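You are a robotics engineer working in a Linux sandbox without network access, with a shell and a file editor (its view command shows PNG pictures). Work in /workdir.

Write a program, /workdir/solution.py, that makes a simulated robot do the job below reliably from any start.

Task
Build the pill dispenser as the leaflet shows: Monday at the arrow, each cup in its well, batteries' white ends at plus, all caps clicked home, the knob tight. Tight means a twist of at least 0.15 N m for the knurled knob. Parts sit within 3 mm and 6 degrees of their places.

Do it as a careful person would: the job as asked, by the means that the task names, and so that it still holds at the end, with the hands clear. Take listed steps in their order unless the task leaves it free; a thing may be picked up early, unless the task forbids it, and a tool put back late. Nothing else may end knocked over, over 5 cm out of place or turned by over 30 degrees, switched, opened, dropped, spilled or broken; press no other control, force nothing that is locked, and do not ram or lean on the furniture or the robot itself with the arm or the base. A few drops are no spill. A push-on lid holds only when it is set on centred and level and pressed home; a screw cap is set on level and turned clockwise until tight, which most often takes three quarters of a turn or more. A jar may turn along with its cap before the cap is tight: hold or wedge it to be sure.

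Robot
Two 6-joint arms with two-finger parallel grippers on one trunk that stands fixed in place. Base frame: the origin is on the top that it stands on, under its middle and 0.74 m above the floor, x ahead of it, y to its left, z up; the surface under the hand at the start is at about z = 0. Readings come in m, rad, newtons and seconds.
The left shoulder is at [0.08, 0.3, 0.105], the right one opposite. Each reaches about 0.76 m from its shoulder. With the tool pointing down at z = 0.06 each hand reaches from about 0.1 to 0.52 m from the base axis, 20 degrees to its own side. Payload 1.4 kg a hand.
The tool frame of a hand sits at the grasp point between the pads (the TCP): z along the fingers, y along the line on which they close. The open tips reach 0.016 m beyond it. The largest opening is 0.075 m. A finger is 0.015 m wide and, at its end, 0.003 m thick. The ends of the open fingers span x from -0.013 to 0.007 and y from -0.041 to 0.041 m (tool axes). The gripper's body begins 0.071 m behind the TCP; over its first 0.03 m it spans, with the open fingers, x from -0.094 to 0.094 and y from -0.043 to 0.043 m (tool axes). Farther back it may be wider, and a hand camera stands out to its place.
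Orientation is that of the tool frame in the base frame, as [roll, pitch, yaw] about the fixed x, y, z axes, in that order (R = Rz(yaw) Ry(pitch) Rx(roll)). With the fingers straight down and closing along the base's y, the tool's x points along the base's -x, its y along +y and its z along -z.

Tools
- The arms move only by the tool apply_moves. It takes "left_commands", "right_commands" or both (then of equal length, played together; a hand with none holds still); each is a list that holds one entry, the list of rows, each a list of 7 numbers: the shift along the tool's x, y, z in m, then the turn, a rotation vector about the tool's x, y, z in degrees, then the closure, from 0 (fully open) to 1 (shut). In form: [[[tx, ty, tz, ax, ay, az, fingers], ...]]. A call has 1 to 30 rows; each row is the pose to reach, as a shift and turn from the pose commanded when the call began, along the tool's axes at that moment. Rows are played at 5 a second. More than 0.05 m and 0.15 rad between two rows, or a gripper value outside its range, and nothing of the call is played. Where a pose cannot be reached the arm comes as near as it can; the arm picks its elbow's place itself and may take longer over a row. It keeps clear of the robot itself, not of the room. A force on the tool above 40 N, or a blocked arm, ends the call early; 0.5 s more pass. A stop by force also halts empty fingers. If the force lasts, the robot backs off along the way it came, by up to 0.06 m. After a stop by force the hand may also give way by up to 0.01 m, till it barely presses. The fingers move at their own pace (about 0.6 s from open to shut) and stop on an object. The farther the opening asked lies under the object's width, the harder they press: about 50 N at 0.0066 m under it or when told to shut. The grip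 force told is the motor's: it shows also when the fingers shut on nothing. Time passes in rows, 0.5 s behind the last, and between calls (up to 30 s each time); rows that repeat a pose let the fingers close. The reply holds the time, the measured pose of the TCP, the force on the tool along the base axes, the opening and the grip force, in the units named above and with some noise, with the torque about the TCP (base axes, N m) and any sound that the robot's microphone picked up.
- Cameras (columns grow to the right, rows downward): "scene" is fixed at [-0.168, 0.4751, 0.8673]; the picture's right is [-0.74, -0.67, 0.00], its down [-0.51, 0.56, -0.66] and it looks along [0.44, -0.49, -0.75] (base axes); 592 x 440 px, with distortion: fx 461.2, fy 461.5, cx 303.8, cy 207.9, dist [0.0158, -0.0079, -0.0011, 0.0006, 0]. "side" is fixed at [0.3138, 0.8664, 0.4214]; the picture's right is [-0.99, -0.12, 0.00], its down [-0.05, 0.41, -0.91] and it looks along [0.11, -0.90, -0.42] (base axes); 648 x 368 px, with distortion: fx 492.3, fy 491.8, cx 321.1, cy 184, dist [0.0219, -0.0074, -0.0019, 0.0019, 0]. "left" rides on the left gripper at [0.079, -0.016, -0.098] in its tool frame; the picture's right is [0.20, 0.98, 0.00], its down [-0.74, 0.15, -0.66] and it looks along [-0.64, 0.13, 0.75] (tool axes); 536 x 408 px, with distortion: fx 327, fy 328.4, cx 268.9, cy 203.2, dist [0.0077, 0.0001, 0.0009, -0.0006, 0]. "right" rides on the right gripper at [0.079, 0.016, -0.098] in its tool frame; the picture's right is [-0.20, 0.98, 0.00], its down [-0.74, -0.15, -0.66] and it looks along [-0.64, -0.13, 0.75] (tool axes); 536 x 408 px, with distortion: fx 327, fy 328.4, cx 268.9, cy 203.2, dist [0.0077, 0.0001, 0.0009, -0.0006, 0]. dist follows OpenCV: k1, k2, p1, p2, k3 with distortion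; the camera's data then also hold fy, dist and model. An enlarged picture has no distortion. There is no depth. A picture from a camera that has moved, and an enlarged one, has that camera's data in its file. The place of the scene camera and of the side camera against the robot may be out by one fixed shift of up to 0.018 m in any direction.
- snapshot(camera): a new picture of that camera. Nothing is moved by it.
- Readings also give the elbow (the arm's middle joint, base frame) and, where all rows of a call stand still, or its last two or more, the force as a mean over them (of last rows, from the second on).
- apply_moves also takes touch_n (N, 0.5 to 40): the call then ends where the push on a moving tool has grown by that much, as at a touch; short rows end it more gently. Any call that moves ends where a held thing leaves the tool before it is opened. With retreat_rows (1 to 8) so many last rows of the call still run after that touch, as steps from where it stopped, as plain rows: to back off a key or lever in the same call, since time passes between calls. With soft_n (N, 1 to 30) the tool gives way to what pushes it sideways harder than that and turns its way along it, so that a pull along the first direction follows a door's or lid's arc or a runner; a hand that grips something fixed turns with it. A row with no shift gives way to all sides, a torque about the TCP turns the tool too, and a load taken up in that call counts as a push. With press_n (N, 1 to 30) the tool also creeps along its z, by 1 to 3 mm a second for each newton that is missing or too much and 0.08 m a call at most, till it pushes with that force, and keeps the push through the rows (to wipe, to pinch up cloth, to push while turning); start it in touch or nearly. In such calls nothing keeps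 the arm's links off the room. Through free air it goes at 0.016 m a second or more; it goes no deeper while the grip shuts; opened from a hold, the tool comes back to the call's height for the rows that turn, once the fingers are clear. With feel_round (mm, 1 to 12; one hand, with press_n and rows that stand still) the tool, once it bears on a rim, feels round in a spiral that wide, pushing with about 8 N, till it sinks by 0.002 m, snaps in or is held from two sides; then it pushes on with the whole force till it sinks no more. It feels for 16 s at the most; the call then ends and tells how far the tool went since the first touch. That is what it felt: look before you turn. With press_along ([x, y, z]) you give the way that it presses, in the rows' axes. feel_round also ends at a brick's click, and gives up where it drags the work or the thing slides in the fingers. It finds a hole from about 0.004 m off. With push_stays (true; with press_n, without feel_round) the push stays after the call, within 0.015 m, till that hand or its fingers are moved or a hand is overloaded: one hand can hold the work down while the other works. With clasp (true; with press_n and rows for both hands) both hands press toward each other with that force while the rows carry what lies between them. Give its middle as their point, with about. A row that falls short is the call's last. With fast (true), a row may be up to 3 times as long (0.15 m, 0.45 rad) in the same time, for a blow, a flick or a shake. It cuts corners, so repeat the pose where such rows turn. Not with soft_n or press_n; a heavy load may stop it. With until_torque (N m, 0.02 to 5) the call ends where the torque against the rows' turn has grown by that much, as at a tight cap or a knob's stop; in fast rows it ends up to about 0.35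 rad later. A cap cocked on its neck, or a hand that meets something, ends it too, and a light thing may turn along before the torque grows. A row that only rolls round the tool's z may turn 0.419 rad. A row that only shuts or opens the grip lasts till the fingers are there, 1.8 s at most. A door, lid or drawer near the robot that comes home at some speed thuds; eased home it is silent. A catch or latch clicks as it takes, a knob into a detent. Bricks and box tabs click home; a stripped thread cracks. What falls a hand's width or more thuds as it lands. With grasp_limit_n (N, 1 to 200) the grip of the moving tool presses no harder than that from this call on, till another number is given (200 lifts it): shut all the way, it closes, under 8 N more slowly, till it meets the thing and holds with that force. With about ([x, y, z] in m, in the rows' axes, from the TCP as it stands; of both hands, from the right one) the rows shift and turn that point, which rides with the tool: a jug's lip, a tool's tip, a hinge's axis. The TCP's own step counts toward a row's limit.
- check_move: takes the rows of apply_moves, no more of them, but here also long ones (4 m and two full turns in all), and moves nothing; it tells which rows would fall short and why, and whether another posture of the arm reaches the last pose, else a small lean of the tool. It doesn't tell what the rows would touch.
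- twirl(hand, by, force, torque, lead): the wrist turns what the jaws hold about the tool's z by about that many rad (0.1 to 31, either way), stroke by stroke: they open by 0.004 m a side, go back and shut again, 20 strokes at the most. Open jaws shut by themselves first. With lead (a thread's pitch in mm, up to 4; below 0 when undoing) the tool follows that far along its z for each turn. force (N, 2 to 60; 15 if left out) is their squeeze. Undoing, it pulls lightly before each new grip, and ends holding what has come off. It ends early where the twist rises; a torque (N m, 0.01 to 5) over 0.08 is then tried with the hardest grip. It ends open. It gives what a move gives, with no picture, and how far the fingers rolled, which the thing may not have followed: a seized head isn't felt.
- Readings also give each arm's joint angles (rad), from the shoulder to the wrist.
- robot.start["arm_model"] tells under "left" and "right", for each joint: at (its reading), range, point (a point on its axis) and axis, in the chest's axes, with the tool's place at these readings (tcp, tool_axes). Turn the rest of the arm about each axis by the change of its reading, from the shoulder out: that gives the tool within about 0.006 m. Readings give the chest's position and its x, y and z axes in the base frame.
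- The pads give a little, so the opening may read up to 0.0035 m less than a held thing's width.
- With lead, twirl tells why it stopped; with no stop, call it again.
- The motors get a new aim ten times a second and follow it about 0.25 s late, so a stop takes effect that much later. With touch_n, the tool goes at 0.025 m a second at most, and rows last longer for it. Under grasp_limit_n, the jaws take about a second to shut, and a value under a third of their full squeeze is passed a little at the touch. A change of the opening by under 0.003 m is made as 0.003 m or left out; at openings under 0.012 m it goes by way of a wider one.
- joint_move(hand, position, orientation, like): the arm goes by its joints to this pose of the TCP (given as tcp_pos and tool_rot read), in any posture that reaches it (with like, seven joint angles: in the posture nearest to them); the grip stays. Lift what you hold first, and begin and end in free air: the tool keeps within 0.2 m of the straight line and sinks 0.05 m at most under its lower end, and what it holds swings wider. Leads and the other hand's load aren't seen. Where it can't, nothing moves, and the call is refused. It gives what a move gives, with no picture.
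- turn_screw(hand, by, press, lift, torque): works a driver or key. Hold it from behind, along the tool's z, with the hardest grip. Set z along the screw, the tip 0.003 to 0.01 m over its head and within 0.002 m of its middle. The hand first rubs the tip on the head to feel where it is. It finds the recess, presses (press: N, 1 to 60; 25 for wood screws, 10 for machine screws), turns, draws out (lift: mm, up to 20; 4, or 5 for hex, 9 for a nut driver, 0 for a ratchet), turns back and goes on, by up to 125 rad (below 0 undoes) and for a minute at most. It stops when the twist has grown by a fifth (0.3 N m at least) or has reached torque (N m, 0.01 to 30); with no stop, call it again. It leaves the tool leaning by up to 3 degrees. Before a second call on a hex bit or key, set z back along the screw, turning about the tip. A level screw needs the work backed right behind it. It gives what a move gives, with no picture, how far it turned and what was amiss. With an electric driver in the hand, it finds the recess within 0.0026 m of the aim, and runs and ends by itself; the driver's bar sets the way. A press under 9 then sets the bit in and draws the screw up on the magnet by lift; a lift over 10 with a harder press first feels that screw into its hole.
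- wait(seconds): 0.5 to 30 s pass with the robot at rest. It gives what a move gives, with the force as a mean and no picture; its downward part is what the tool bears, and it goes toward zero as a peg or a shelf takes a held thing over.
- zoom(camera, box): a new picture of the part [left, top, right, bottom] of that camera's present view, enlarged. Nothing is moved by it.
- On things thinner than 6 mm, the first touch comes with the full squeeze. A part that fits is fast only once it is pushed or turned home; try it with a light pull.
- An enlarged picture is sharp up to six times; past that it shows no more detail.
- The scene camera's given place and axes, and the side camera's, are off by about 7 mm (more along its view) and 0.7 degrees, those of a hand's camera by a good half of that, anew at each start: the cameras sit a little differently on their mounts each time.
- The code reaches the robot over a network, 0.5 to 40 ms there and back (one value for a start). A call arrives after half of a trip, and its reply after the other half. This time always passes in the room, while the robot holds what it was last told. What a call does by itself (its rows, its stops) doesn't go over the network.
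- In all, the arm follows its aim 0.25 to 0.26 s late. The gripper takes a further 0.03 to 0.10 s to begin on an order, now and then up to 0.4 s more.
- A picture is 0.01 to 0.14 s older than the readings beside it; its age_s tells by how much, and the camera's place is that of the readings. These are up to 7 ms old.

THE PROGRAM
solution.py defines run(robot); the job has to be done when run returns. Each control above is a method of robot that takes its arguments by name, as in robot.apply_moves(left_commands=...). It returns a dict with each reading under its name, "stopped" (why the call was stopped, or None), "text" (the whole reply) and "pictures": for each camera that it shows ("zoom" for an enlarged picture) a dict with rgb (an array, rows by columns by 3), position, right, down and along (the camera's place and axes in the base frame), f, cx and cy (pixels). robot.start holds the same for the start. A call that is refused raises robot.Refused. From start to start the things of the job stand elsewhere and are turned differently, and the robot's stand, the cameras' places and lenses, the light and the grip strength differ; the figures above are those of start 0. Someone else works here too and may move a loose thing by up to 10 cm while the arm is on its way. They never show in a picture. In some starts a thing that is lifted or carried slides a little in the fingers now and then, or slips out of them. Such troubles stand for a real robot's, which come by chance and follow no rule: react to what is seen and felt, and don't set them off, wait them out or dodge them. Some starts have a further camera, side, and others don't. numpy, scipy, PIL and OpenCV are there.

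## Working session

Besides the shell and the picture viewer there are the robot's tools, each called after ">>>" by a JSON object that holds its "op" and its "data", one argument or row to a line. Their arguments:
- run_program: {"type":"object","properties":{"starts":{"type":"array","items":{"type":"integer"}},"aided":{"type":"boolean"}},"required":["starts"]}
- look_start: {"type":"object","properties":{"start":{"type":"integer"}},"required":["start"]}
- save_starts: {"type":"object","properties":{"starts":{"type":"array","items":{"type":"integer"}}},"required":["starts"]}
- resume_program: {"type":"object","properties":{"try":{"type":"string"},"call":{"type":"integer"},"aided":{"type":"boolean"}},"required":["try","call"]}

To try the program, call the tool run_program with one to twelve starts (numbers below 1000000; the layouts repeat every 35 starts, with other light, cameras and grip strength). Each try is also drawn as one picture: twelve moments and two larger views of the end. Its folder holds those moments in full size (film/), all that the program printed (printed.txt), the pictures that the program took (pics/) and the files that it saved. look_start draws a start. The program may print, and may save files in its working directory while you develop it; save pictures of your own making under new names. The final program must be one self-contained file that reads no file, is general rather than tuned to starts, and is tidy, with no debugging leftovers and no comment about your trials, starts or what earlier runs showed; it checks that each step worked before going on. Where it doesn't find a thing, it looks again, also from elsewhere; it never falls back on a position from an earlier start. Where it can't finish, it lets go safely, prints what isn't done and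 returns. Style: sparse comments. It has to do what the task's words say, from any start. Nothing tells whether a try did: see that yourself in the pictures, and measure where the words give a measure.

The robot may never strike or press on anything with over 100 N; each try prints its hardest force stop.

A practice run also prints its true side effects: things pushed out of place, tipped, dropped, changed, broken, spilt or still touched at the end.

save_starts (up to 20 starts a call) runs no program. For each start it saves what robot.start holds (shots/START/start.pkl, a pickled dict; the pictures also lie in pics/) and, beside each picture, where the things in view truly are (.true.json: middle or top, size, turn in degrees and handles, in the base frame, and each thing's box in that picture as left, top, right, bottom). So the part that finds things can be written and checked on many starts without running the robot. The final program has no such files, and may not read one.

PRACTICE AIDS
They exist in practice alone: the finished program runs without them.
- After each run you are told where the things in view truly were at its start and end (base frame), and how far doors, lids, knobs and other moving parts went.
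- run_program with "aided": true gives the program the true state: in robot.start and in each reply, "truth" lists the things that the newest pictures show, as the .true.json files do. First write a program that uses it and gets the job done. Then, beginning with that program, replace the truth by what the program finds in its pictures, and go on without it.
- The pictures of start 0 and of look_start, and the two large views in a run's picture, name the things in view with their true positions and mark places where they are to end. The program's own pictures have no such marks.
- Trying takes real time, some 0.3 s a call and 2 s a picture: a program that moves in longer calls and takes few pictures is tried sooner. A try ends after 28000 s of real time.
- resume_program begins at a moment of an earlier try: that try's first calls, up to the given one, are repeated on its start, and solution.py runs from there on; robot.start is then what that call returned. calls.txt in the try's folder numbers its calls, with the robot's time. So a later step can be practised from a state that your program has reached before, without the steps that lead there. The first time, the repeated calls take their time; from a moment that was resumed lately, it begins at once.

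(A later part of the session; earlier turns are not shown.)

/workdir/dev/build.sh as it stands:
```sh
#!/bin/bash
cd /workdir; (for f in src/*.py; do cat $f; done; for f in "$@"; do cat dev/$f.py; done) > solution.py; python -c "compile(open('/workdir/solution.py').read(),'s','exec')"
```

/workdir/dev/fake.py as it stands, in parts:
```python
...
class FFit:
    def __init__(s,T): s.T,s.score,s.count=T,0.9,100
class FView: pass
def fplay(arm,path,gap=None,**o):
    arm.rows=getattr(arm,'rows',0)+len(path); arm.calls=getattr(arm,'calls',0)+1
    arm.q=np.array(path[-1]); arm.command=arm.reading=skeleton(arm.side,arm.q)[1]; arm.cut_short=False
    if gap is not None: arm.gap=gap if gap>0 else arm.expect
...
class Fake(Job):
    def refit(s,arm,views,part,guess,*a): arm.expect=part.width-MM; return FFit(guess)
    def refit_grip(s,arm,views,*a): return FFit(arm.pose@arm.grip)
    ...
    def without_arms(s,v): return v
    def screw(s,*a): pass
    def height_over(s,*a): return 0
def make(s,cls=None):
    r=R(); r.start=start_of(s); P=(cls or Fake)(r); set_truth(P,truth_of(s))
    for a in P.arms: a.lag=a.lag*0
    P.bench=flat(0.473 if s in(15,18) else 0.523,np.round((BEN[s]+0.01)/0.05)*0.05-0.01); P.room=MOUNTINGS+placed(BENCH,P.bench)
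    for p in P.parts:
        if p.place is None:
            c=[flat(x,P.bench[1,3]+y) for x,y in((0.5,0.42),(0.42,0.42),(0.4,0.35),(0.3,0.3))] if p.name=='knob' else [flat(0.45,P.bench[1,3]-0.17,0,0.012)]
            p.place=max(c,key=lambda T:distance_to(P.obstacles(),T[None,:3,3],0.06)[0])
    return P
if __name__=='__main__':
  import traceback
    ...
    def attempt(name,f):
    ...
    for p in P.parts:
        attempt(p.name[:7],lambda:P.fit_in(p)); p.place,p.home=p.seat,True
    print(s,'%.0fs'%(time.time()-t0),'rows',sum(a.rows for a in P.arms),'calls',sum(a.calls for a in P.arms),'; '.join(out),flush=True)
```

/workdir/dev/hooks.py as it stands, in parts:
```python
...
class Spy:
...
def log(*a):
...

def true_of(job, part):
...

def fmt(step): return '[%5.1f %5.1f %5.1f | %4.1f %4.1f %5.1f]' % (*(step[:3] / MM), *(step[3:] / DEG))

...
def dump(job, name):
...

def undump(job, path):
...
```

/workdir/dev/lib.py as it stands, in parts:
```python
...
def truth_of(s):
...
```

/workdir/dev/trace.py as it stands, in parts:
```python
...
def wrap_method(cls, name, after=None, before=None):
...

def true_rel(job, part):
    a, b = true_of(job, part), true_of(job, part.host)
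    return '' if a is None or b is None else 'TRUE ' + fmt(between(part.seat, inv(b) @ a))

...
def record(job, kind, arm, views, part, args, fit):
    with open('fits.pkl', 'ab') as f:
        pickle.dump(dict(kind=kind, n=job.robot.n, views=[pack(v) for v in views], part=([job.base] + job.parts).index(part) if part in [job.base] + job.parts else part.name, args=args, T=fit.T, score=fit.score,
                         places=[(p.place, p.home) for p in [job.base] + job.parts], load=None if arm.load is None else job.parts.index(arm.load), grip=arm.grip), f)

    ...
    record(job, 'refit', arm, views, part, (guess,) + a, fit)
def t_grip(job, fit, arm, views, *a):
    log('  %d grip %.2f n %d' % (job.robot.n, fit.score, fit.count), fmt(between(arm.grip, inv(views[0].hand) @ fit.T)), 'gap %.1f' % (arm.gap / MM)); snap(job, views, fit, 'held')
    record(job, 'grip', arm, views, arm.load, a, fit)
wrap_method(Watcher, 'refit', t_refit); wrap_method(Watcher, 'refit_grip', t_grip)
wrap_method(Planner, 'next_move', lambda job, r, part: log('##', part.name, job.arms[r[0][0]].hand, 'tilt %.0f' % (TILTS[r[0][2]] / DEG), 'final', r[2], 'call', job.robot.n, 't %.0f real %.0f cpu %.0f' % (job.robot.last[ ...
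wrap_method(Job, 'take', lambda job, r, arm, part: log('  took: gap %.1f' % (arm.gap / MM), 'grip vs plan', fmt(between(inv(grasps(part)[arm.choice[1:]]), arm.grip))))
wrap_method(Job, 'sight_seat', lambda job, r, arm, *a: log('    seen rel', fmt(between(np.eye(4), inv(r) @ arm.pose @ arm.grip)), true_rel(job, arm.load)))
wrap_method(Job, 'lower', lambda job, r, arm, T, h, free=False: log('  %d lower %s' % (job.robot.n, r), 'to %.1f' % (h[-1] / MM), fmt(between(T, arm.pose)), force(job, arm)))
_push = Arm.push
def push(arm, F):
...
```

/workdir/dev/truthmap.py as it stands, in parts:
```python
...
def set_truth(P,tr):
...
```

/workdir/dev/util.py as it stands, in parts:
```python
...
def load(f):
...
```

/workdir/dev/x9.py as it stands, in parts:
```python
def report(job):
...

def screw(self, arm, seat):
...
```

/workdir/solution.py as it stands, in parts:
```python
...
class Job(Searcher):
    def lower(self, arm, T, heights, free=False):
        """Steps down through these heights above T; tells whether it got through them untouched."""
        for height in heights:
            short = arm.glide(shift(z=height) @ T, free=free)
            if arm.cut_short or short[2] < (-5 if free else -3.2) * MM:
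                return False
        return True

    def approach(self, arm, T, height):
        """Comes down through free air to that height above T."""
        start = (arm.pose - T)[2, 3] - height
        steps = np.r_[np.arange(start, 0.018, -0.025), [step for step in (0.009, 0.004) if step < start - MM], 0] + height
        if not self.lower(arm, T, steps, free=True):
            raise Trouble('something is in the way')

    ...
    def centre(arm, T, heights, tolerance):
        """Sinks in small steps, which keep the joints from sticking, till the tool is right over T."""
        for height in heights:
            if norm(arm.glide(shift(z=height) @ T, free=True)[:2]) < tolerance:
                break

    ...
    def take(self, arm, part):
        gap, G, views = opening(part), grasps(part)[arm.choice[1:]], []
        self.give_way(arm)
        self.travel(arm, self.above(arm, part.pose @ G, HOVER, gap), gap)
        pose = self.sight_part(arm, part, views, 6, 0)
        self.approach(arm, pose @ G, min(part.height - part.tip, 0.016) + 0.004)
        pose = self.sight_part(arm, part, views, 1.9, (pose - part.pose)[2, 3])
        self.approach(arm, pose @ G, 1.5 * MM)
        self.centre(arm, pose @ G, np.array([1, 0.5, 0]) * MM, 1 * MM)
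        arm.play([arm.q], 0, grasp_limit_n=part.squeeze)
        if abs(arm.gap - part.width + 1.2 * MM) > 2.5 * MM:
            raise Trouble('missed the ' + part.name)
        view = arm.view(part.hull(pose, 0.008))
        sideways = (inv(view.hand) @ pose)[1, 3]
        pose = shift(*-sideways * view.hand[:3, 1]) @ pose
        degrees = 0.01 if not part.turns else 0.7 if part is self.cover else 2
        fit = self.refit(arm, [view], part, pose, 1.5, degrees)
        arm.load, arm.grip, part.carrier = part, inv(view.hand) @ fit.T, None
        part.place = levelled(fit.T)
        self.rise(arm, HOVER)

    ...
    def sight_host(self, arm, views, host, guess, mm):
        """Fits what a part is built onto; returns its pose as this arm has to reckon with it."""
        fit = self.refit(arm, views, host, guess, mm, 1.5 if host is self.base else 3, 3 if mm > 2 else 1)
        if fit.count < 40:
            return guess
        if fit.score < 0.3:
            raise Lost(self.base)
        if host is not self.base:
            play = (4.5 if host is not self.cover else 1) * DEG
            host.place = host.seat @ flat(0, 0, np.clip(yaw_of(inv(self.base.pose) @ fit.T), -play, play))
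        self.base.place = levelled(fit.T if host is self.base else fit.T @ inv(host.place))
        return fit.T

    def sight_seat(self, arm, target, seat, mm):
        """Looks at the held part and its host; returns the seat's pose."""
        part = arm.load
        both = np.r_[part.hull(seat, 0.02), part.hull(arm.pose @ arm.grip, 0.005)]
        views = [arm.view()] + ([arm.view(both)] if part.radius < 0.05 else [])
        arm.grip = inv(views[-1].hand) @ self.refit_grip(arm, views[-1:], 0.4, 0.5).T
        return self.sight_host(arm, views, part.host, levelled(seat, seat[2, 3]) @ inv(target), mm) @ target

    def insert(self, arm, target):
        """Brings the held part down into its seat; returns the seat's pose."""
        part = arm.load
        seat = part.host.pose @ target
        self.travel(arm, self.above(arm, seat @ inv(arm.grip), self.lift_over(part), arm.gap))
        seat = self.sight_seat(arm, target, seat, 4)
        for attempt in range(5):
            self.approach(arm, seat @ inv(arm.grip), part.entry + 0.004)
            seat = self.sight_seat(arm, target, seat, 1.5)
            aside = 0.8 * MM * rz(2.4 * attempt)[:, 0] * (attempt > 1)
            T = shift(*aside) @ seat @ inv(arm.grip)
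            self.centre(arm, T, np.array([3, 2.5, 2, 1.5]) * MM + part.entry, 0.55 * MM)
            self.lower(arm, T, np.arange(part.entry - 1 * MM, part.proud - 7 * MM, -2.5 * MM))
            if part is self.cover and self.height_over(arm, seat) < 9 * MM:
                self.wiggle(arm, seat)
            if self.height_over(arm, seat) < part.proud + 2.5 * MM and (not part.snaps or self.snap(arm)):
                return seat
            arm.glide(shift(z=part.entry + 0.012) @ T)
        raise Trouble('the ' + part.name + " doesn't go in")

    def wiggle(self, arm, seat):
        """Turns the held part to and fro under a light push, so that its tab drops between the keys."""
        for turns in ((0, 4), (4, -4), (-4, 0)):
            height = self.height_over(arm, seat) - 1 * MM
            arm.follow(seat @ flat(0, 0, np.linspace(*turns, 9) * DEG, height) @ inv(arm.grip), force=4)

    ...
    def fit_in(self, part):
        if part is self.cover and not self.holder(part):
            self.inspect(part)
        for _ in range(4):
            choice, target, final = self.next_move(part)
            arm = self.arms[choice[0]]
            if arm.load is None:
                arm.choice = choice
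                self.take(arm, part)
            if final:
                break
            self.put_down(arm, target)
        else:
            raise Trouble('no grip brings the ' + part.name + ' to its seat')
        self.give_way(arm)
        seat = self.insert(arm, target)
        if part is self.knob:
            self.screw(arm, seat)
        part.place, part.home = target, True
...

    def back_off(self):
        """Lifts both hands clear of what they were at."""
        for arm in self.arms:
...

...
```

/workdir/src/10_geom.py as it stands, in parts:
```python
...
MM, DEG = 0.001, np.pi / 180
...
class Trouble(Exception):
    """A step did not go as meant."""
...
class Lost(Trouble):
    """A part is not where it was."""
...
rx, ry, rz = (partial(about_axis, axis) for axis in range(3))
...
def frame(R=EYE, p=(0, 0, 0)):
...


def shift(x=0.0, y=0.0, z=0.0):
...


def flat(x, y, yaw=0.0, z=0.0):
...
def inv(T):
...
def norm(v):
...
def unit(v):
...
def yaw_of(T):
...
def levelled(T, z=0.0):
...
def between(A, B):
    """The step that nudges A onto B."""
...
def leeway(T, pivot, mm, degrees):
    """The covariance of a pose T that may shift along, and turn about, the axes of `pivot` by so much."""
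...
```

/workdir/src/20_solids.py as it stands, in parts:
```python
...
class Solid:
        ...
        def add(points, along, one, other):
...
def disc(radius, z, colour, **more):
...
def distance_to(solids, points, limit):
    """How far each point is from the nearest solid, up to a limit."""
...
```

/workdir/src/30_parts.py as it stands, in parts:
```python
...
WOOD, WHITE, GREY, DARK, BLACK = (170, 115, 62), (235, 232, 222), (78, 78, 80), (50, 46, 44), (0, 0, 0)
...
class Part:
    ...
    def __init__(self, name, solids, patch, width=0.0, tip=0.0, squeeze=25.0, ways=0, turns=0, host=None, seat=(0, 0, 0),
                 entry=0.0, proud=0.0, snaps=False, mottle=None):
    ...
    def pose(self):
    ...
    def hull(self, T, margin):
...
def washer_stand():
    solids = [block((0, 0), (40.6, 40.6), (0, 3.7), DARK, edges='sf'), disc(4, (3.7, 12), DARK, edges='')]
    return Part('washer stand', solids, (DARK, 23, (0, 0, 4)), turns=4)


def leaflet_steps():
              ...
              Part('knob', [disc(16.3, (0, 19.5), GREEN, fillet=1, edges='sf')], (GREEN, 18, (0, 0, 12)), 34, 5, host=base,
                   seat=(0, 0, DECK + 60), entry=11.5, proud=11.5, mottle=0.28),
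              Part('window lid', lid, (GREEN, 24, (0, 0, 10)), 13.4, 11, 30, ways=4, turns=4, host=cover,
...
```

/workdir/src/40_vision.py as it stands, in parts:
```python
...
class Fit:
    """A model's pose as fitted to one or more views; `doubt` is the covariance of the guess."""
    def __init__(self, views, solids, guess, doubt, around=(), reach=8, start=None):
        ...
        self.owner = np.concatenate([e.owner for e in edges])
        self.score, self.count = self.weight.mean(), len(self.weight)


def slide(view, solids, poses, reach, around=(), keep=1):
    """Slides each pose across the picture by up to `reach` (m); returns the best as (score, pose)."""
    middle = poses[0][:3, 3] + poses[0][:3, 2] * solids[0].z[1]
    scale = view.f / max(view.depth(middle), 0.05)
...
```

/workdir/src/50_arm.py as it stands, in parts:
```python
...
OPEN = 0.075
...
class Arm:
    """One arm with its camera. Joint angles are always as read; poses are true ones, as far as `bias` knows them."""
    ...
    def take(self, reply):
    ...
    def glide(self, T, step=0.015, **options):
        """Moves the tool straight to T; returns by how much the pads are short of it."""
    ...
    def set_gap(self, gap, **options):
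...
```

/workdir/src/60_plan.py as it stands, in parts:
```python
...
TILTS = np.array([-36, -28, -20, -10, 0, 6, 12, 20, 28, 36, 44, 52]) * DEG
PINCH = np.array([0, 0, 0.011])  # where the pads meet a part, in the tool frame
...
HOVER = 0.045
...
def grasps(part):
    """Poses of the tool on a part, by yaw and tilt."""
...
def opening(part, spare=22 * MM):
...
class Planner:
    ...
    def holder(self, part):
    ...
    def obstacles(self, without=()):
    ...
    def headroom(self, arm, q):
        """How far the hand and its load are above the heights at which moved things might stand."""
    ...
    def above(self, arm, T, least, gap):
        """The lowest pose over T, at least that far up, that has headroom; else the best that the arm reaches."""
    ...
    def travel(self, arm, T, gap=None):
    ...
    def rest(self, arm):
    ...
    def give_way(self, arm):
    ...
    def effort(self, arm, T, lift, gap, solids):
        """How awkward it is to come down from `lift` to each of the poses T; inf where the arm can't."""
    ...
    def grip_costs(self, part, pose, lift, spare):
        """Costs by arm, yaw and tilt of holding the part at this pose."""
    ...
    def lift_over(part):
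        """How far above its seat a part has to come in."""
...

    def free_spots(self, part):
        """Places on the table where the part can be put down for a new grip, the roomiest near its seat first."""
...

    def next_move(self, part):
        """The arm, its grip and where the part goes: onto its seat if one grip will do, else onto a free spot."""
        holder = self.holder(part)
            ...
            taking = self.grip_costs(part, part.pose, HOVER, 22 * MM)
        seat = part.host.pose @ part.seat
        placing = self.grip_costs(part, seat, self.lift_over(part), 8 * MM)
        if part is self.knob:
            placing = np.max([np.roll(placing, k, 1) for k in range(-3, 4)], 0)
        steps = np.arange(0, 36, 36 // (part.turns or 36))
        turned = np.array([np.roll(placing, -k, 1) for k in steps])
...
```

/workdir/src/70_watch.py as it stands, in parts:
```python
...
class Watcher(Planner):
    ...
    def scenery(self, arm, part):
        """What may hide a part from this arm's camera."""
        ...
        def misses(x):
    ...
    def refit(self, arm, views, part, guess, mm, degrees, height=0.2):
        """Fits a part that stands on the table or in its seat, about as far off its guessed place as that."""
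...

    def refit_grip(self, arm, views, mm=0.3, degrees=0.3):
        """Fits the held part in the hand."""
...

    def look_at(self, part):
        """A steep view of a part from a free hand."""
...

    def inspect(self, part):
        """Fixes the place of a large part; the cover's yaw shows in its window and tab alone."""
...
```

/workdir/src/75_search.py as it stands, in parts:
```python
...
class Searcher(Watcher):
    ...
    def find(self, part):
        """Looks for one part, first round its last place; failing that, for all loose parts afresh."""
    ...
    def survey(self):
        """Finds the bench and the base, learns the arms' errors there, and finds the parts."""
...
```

```bash
cd /workdir; sed -n '166,170p;289,295p;306,311p' runs/020_start12/calls.txt; cat > dev/t8.py <<'E'
exec(open('/workdir/dev/fake.py').read().split("if __name__")[0])
st=pickle.load(open('/workdir/runs/018_start12/state_12.pkl','rb'))
P=make(12); P.stand.place=st['stand']
for p,(a,b) in zip([P.base]+P.parts,st['parts']): p.place,p.home=a,b
for a,d in zip(P.arms,st['arms']): a.bias=d['bias']
w=P.washer
t=P.grip_costs(w,w.pose,HOVER,22*MM); s=P.grip_costs(w,P.base.pose@w.seat,P.lift_over(w),8*MM)
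print(TILTS/DEG); print(t.min(1)); print(s.min(1))
E
python dev/t8.py
```

```text
166 275.2 s apply_moves
167 275.2 s zoom
168 276.0 s apply_moves
169 276.7 s apply_moves
170 277.4 s apply_moves
289 368.5 s zoom
290 369.3 s apply_moves
291 370.1 s apply_moves
292 370.9 s apply_moves
293 371.6 s apply_moves
294 372.3 s apply_moves
295 373.0 s apply_moves
306 381.8 s apply_moves
307 382.5 s apply_moves
308 383.2 s apply_moves
309 383.9 s apply_moves
310 384.6 s apply_moves
311 385.4 s apply_moves
[-36. -28. -20. -10.   0.   6.  12.  20.  28.  36.  44.  52.]
[[   inf    inf    inf    inf    inf    inf    inf    inf 0.9678    inf    inf    inf]
 [1.7424 1.302  1.0086 0.7979 0.8099 0.8837 0.658  0.7174 0.9164 1.2685 1.7081 2.329 ]]
[[2.5526 2.3082    inf    inf    inf    inf    inf    inf    inf    inf 2.8093 3.361 ]
 [2.7456 3.181     inf    inf    inf    inf    inf    inf    inf    inf 2.7439 3.1742]]
```

```bash
cd /workdir; cat > src/80_job.py <<'E'

# ---------------------------------------------------------------- the job

TIGHT = 0.25
PITCH = 1.25 * MM


class Handler(Searcher):
    """Picks parts up and puts them down."""

    def lower(self, arm, T, heights, free=False):
        """Steps down through these heights above T; tells whether it got through them untouched."""
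        for height in heights:
            short = arm.glide(shift(z=height) @ T, free=free)
            if arm.cut_short or short[2] < (-5 if free else -3.2) * MM:
                return False
        return True

    def approach(self, arm, T, height):
        """Comes down through free air to that height above T."""
        start = (arm.pose - T)[2, 3] - height
        steps = np.r_[np.arange(start, 0.018, -0.025), [step for step in (0.009, 0.004) if step < start - MM], 0] + height
        if not self.lower(arm, T, steps, free=True):
            raise Trouble('something is in the way')

    @staticmethod
    def centre(arm, T, heights, tolerance):
        """Sinks in small steps, which keep the joints from sticking, till the tool is right over T."""
        for height in heights:
            if norm(arm.glide(shift(z=height) @ T, free=True)[:2]) < tolerance:
                break

    def rise(self, arm, least):
        arm.glide(self.above(arm, arm.pose, least, arm.gap))

    def sight_part(self, arm, part, views, mm, height):
        """Adds a view of a part that is to be gripped; returns its pose as this arm has to reckon with it."""
        thing = self.base if part.home else part.carrier or part
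        guess = shift(z=height) @ thing.pose
        views.insert(0, arm.view(thing.hull(guess, 3 * mm * MM + 4 * MM)))
        degrees = 0.01 if not thing.turns else 1 if part is self.cover else mm
        fit = self.refit(arm, views, thing, guess, mm, degrees, 3)
        if fit.seen(views[0]) < 0.25:
            raise Lost(thing)
        thing.place = levelled(fit.T, thing.place[2, 3])
        return shift(z=(fit.T - thing.place)[2, 3]) @ part.pose

    @staticmethod
    def shut(arm, part):
        arm.play([arm.q])
        arm.set_gap(0, grasp_limit_n=part.squeeze)
        if abs(arm.gap - part.width + 1.2 * MM) > 2.5 * MM:
            raise Trouble('missed the ' + part.name)

    def grasp(self, arm, part):
        gap, G, views = opening(part), grasps(part)[arm.choice[1:]], []
        self.give_way(arm)
        self.travel(arm, self.above(arm, part.pose @ G, HOVER, gap), gap)
        pose = self.sight_part(arm, part, views, 6, 0)
        self.approach(arm, pose @ G, min(part.height - part.tip, 0.016) + 0.004)
        pose = self.sight_part(arm, part, views, 1.9, (pose - part.pose)[2, 3])
        self.approach(arm, pose @ G, 1.5 * MM)
        self.centre(arm, pose @ G, np.array([1, 0.5, 0]) * MM, 1 * MM)
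        self.shut(arm, part)
        view = arm.view(part.hull(pose, 0.008))
        sideways = (inv(view.hand) @ pose)[1, 3]
        pose = shift(*-sideways * view.hand[:3, 1]) @ pose
        fit = self.refit(arm, [view], part, pose, 0.3, 0.01 if not part.turns else 0.7 if part is self.cover else 2, 0.3)
        arm.load, arm.grip, part.carrier = part, inv(view.hand) @ fit.T, None

    def put_down(self, arm, pose):
        part, T = arm.load, pose @ inv(arm.grip)
        self.travel(arm, self.above(arm, T, HOVER, arm.gap))
        self.approach(arm, T, 0.01)
        self.lower(arm, T, np.arange(7.5, -13, -2.5) * MM)
        part.place = levelled(arm.pose @ arm.grip)
        self.let_go(arm, 22 * MM)

    def let_go(self, arm, spare):
        arm.play([arm.q])
        part, arm.load = arm.load, None
        arm.set_gap(opening(part, spare))
        self.rise(arm, HOVER)

    def fetch(self, part):
        """Takes a part in a grip that also does for its seat; returns the arm and the part's place on its host."""
        if part is self.cover and not self.holder(part):
            self.inspect(part)
        for _ in range(4):
            choice, target, final = self.next_move(part)
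            arm = self.arms[choice[0]]
            if arm.load is None:
                arm.choice = choice
                self.grasp(arm, part)
                self.rise(arm, HOVER)
            if final:
                return arm, target
            self.put_down(arm, target)
        raise Trouble('no grip brings the ' + part.name + ' to its seat')

    def back_off(self):
        """Lifts both hands clear of what they were at."""
        for arm in self.arms:
            if arm.load and arm.load.home:
                arm.load = None
            if self.headroom(arm, arm.q) < 0:
                arm.play([arm.q], None if arm.load or arm.gap < 5 * MM else min(arm.gap + 8 * MM, OPEN))
                self.rise(arm, HOVER)


class Job(Handler):
    """Puts the parts together."""

    def sight_host(self, arm, views, host, guess, mm):
        """Fits what a part is built onto; returns its pose as this arm has to reckon with it."""
        fit = self.refit(arm, views, host, guess, mm, 1.5 if host is self.base else 3, 3 if mm > 2 else 1)
        if fit.count < 40:
            return guess
        if fit.score < 0.25:
            raise Lost(self.base)
        if host is not self.base:
            play = (4.5 if host is not self.cover else 1) * DEG
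            host.place = host.seat @ flat(0, 0, np.clip(yaw_of(inv(self.base.pose) @ fit.T), -play, play))
        self.base.place = levelled(fit.T if host is self.base else fit.T @ inv(host.place))
        return fit.T

    def sight_seat(self, arm, target, seat, mm):
        """Looks at the held part and its host; returns the seat's pose."""
        part = arm.load
        both = np.r_[part.hull(seat, 0.02), part.hull(arm.pose @ arm.grip, 0.005)]
        views = [arm.view()] + ([arm.view(both)] if part.radius < 0.05 else [])
        self.sight_grip(arm, views[-1])
        return self.sight_host(arm, views, part.host, levelled(seat, seat[2, 3]) @ inv(target), mm) @ target

    def insert(self, arm, target):
        """Brings the held part down into its seat; returns the seat's pose."""
        part = arm.load
        seat = part.host.pose @ target
        self.give_way(arm)
        self.travel(arm, self.above(arm, seat @ inv(arm.grip), self.lift_over(part), arm.gap))
        seat = self.sight_seat(arm, target, seat, 4)
        # What a single camera misjudges is distance, so later tries go nearer and farther.
        for farther in np.array([0, 0, 1.8, -1.8, 3.5, -3.5]) * MM:
            self.approach(arm, seat @ inv(arm.grip), part.entry + 0.004)
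            seat = self.sight_seat(arm, target, seat, 1.5)
            T = shift(*farther * unit(arm.pose[:2, 0])) @ seat @ inv(arm.grip)
            self.centre(arm, T, np.array([3, 2.5, 2, 1.5]) * MM + part.entry, 0.55 * MM)
            self.lower(arm, T, np.arange(part.entry - 1 * MM, part.proud - 7 * MM, -2.5 * MM))
            if part is self.cover and self.height_over(arm, seat) < 9 * MM:
                self.wiggle(arm, seat)
            if self.is_seated(arm, seat):
                seat = self.sight_seat(arm, target, seat, 1)
                if self.is_seated(arm, seat) and (not part.snaps or self.snap(arm)):
                    return seat
            arm.glide(shift(z=part.entry + 0.012) @ T)
        raise Trouble('the ' + part.name + " doesn't go in")

    def wiggle(self, arm, seat):
        """Turns the held part to and fro under a light push, so that its tab drops between the keys."""
        for turns in ((0, 4), (4, -4), (-4, 0)):
            height = self.height_over(arm, seat) - 1 * MM
            arm.follow(seat @ flat(0, 0, np.linspace(*turns, 9) * DEG, height) @ inv(arm.grip), force=4)

    @staticmethod
    def height_over(arm, seat):
        return (inv(seat) @ arm.pose @ arm.grip)[2, 3]

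    def is_seated(self, arm, seat):
        return self.height_over(arm, seat) < arm.load.proud + 2.5 * MM

    def snap(self, arm):
        clicks = arm.clicks
        for force in (12, 18, 25, 32):
            arm.push(force)
            if arm.clicks > clicks:
                return True
        return False

    def fit_in(self, part):
        arm, target = self.fetch(part)
        seat = self.insert(arm, target)
        part.place, part.home = target, True
        if part is self.knob:
            part.place = target @ shift(z=part.proud)
        else:
            self.let_go(arm, 8 * MM)
        return arm, seat

    def tighten(self, knob):
        """Turns the knob home stroke by stroke, about the stud whatever the tool's tilt, till it twice resists."""
        arm = self.holder(knob)
        if not arm:
            costs = self.seat_costs(knob)
            choice = np.unravel_index(costs.argmin(), costs.shape)
            arm, knob.place = self.arms[choice[0]], knob.seat @ shift(z=(knob.place - knob.seat)[2, 3])
            arm.choice = choice
            self.grasp(arm, knob)
        gap, held = opening(knob, 12 * MM), arm.pose @ arm.grip
        proud, turns = (knob.place - knob.seat)[2, 3], np.arange(-12, 13) * 0.12
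        poses = levelled(held, held[2, 3] - proud) @ flat(0, 0, turns) @ inv(arm.grip)
        fine = np.isfinite(self.effort(arm, shift(z=proud) @ poses, 0.005, gap, self.obstacles()))
        low, high = 13 - np.argmin(np.r_[fine[12::-1], False]), 11 + np.argmin(np.r_[fine[12:], False])
        poses, stroke, stops = poses[min(low, 10):max(high, 14) + 1], poses[min(low, 10):12], 0
        for _ in range(70):
            before = arm.pose
            arm.follow(shift(z=proud) @ stroke[::-1], force=3, until_torque=TIGHT)
            proud = max(proud - PITCH * abs(yaw_of(arm.pose @ inv(before))) / (2 * np.pi), 0)
            knob.place, stops = knob.seat @ shift(z=proud), stops + 1 if arm.cut_short else 0
            if stops == 2:
                return self.let_go(arm, 12 * MM)
            at = abs(yaw_of(poses @ inv(arm.pose))).argmin()
            arm.play([arm.q])
            arm.set_gap(gap)
            arm.follow(shift(z=proud) @ poses[[*range(at, len(poses)), -1]], free=True)
            self.shut(arm, knob)
            stroke = poses[:-1]
        raise Trouble("the knob doesn't get tight")

    def locate(self, part):
        for thing in (self.base, part.carrier or part):
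            if thing in self.lost or thing.place is None:
                self.find(thing)
                self.lost.discard(thing)
                if thing is self.base:
                    self.inspect(thing)

    def persist(self, step, part):
        """Does a step, and tries again from fresh looks where it fails."""
        for _ in range(6):
            try:
                self.locate(part)
                return step(part)
            except Lost as lost:
                self.lost.add(lost.part)
                last = lost
            except Trouble as trouble:
                last = trouble
            self.note_trouble(last)
            self.back_off()
        raise last
E
python - <<'E'
def sub(path, old, new, n=1):
    s=open(path).read(); assert s.count(old)>=1, (path, old); open(path,'w').write(s.replace(old,new) if n==0 else s.replace(old,new,n))
sub('src/60_plan.py','''        seat = part.host.pose @ part.seat
        placing = self.grip_costs(part, seat, self.lift_over(part), 8 * MM)
        if part is self.knob:
            placing = np.max([np.roll(placing, k, 1) for k in range(-3, 4)], 0)
        steps''','''        placing = self.seat_costs(part)
        steps''')
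sub('src/60_plan.py','''    def free_spots(''','''    def seat_costs(self, part):
        seat = part.host.pose @ part.seat @ shift(z=max(2 * MM - part.tip, 0))
        costs = self.grip_costs(part, seat, self.lift_over(part), 8 * MM)
        return np.max([np.roll(costs, k, 1) for k in range(-3, 4)], 0) if part is self.knob else costs

    def free_spots(''')
sub('src/30_parts.py',"entry=11.5, proud=11.5, mottle=0.28","entry=11.5, proud=7, mottle=0.28")
sub('src/30_parts.py',"disc(4, (3.7, 12), DARK, edges='')","disc(7.5, (3.7, 12), DARK, edges='')")
sub('src/40_vision.py','''        self.score, self.count = self.weight.mean(), len(self.weight)
''','''        self.score, self.count = self.weight.mean(), len(self.weight)

    def seen(self, view):
        """The score in one of the views alone."""
        return max((e.misses(self.T, 1.5)[1].mean() for e in self.edges if e.view is view), default=0.0)
''')
s=open('src/70_watch.py').read()
i=s.index('    def refit_grip('); j=s.index('    def look_at(')
s=s[:i]+'''    def refit_grip(self, arm, view, mm, degrees):
        """Fits the held part in the hand."""
        part, around = arm.load, self.scenery(arm, arm.load)
        guess, pinch = view.hand @ arm.grip, view.hand @ shift(*PINCH)
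        doubt = leeway(guess, pinch, [mm, 0.3, mm], [0.3, degrees, 0.3]) + leeway(guess, guess, [0] * 3, [0, 0, 0.5])
        starts = [guess]
        if mm > 1:
            swung = pinch @ frame(ry(np.array([0, -1, 1, -2, 2]) * degrees * DEG)) @ inv(pinch) @ guess
            starts += [T for _, T in slide(view, part.solids, swung, 2.5 * mm * MM, around, 2)]
        fits = [Fit([view], part.solids, guess, doubt, around, 12, start) for start in starts]
        return Fit([view], part.solids, guess, doubt, around, 6, max(fits, key=lambda fit: fit.score).T)

    def sight_grip(self, arm, view):
        """Follows the held part in the fingers; a slide is believed only where the picture clearly shows it."""
        firm, slid = self.refit_grip(arm, view, 0.4, 0.5), self.refit_grip(arm, view, 3, 6)
        arm.grip = inv(view.hand) @ (slid if slid.score > max(firm.score + 0.15, 0.4) else firm).T

'''+s[j:]
open('src/70_watch.py','w').write(s)

s=open('dev/trace.py').read()
i=s.index('def t_grip('); j=s.index("wrap_method(Watcher, 'refit', t_refit)")
s=s[:i]+'''def t_grip(job, fit, arm, view, mm, *a):
    log('  %d grip%s %.2f n %d' % (job.robot.n, ' loose' * (mm > 1), fit.score, fit.count), fmt(between(arm.grip, inv(view.hand) @ fit.T)), 'gap %.1f' % (arm.gap / MM)); snap(job, [view], fit, 'held' + 'loose' * (mm > 1))
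    if mm < 1: record(job, 'grip', arm, [view], arm.load, (mm,) + a, fit)
'''+s[j:]
s=s.replace("wrap_method(Job, 'take'","wrap_method(Handler, 'grasp'").replace("wrap_method(Job, 'lower'","wrap_method(Handler, 'lower'")
s=s.replace("score=fit.score,","score=fit.score, bench=job.bench, stand=job.stand.place, off_stand=job.washer.carrier is None, rel=None if part.host is None and arm.load is None else true_step(job, arm.load or part),")
s=s.replace("def true_rel(job, part):","""def true_step(job, part):
    a, b = true_of(job, part), true_of(job, part.host)
    return None if a is None or b is None else inv(b) @ a

def true_rel(job, part):""")
open('dev/trace.py','w').write(s)

open('dev/x9.py','w').write('''
def note_trouble(self, e): log('!!', repr(e), '>'.join(x.name for x in traceback.extract_tb(e.__traceback__)), 'call', self.robot.n)
Job.note_trouble = note_trouble
_follow = Arm.follow
def follow(arm, poses, **k):
    _follow(arm, poses, **k)
    if 'until_torque' in k: log('  stroke', arm.robot.n, len(poses), fmt(between(poses[-1], arm.pose)), (arm.aim - arm.q)[5] / DEG, arm.robot.last[arm.hand + '_torque'], arm.cut_short)
Arm.follow = follow

def run(robot):
    robot = Spy(robot); job = Job(robot)
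    try:
        if RESUME: undump(job, RESUME); [a.take(robot.start) for a in job.arms]
        else: job.survey(); report(job); dump(job, 'survey')
        for k, part in enumerate(job.parts):
            if part.home or k not in WHICH: continue
            arm, seat = job.persist(job.fit_in, part)
            if part is job.knob: job.persist(job.tighten, part)
            views = [arm.view(part.hull(seat, 0.02))]
            fit = job.refit(arm, views, part, seat, 1.5, 2 if part.turns else 0.01, 1.5)
            log('  done', true_rel(job, part)); dump(job, str(k))
        for arm in job.arms: job.rest(arm)
    except Exception: log(traceback.format_exc()); print('CRASH')
RESUME = None; WHICH = range(16)
''')
s=open('dev/fake.py').read()
s=s.replace("    def __init__(s,T): s.T,s.score,s.count=T,0.9,100","    def __init__(s,T): s.T,s.score,s.count=T,0.9,100\n    def seen(s,v): return 0.9")
s=s.replace("    def refit(s,arm,views,part,guess,*a): arm.expect=part.width-MM; return FFit(guess)","    def refit(s,arm,views,part,guess,*a): return FFit(guess)\n    def shut(s,arm,part): arm.gap=part.width-MM\n    def inspect(s,part): s.look_at(part)\n    def note_trouble(s,e): pass")
s=s.replace("    def screw(s,*a): pass\n","")
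s=s.replace("arm.cut_short=False","arm.cut_short='until_torque' in o")
s=s.replace("set_truth(P,truth_of(s))","set_truth(P,truth_of(s))")
s=s.replace("            p.place=max(c,key=lambda T:distance_to(P.obstacles(),T[None,:3,3],0.06)[0])\n","            p.place=max(c,key=lambda T:distance_to(P.obstacles(),T[None,:3,3],0.06)[0])\n    P.stand.place=levelled(P.washer.place)\n")
s=s.replace("attempt(p.name[:7],lambda:P.fit_in(p)); p.place,p.home=p.seat,True","attempt(p.name[:7],lambda:(P.fit_in(p),p is P.knob and P.tighten(p))); p.place,p.home,p.carrier=p.seat,True,None")
open('dev/fake.py','w').write(s)
E
export OMP_NUM_THREADS=1 OPENBLAS_NUM_THREADS=1; (python dev/fake.py $(seq 0 2 34) > /tmp/f0.txt 2>&1 &) ; python dev/fake.py $(seq 1 2 34) > /tmp/f1.txt 2>&1; sleep 15; cat /tmp/f0.txt /tmp/f1.txt | sort -n | cut -c1-250
```

```text
0 13s rows 1667 calls 524 
1 13s rows 1445 calls 493 
2 13s rows 1551 calls 524 
3 8s rows 1393 calls 487 
4 14s rows 1424 calls 437 battery: no grip reaches the battery fit_in>fetch>next_move
5 17s rows 1566 calls 488 
6 8s rows 1464 calls 466 knob: out of reach tighten>let_go>rise>above
7 14s rows 1484 calls 470 battery: no grip reaches the battery fit_in>fetch>next_move
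8 6s rows 1482 calls 494 
9 14s rows 1525 calls 470 battery: no grip reaches the battery hatch fit_in>fetch>next_move
10 12s rows 1560 calls 495 
11 9s rows 1321 calls 464 battery: no grip reaches the battery fit_in>fetch>next_move
12 9s rows 1436 calls 492 
13 5s rows 1486 calls 492 
14 9s rows 1532 calls 493 
15 7s rows 1439 calls 489 
16 5s rows 1518 calls 472 knob: out of reach tighten>let_go>rise>above
17 9s rows 1658 calls 522 
18 9s rows 1414 calls 439 battery: no grip reaches the battery fit_in>fetch>next_move
19 6s rows 1440 calls 464 
20 10s rows 1678 calls 527 knob: out of reach tighten>let_go>rise>above
21 8s rows 1559 calls 491 
22 4s rows 1475 calls 463 
23 5s rows 1336 calls 461 knob: out of reach tighten>let_go>rise>above
24 6s rows 1632 calls 524 
25 5s rows 1445 calls 495 
26 6s rows 1635 calls 495 
27 5s rows 1660 calls 499 
28 6s rows 1472 calls 493 
29 7s rows 1660 calls 498 knob: out of reach tighten>let_go>rise>above
30 8s rows 1614 calls 494 
31 6s rows 1545 calls 468 
32 7s rows 1637 calls 496 
33 12s rows 1459 calls 492 
34 8s rows 1432 calls 468 
```

```bash
cd /workdir; sed -i 's/shift(z=proud) @ poses, 0.005, gap/shift(z=proud) @ poses, 0.02, gap/' src/80_job.py; export OMP_NUM_THREADS=1 OPENBLAS_NUM_THREADS=1; python dev/fake.py 6 16 20 23 29; dev/build.sh hooks trace x9; df -h /workdir | tail -1; du -sh runs
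```

```text
6 6s rows 1485 calls 466 
16 6s rows 1527 calls 471 
20 12s rows 1671 calls 526 
23 6s rows 1323 calls 460 
29 8s rows 1652 calls 497 
/dev/vda        252G  2.8G   79G   4% /
1.2G	runs
```

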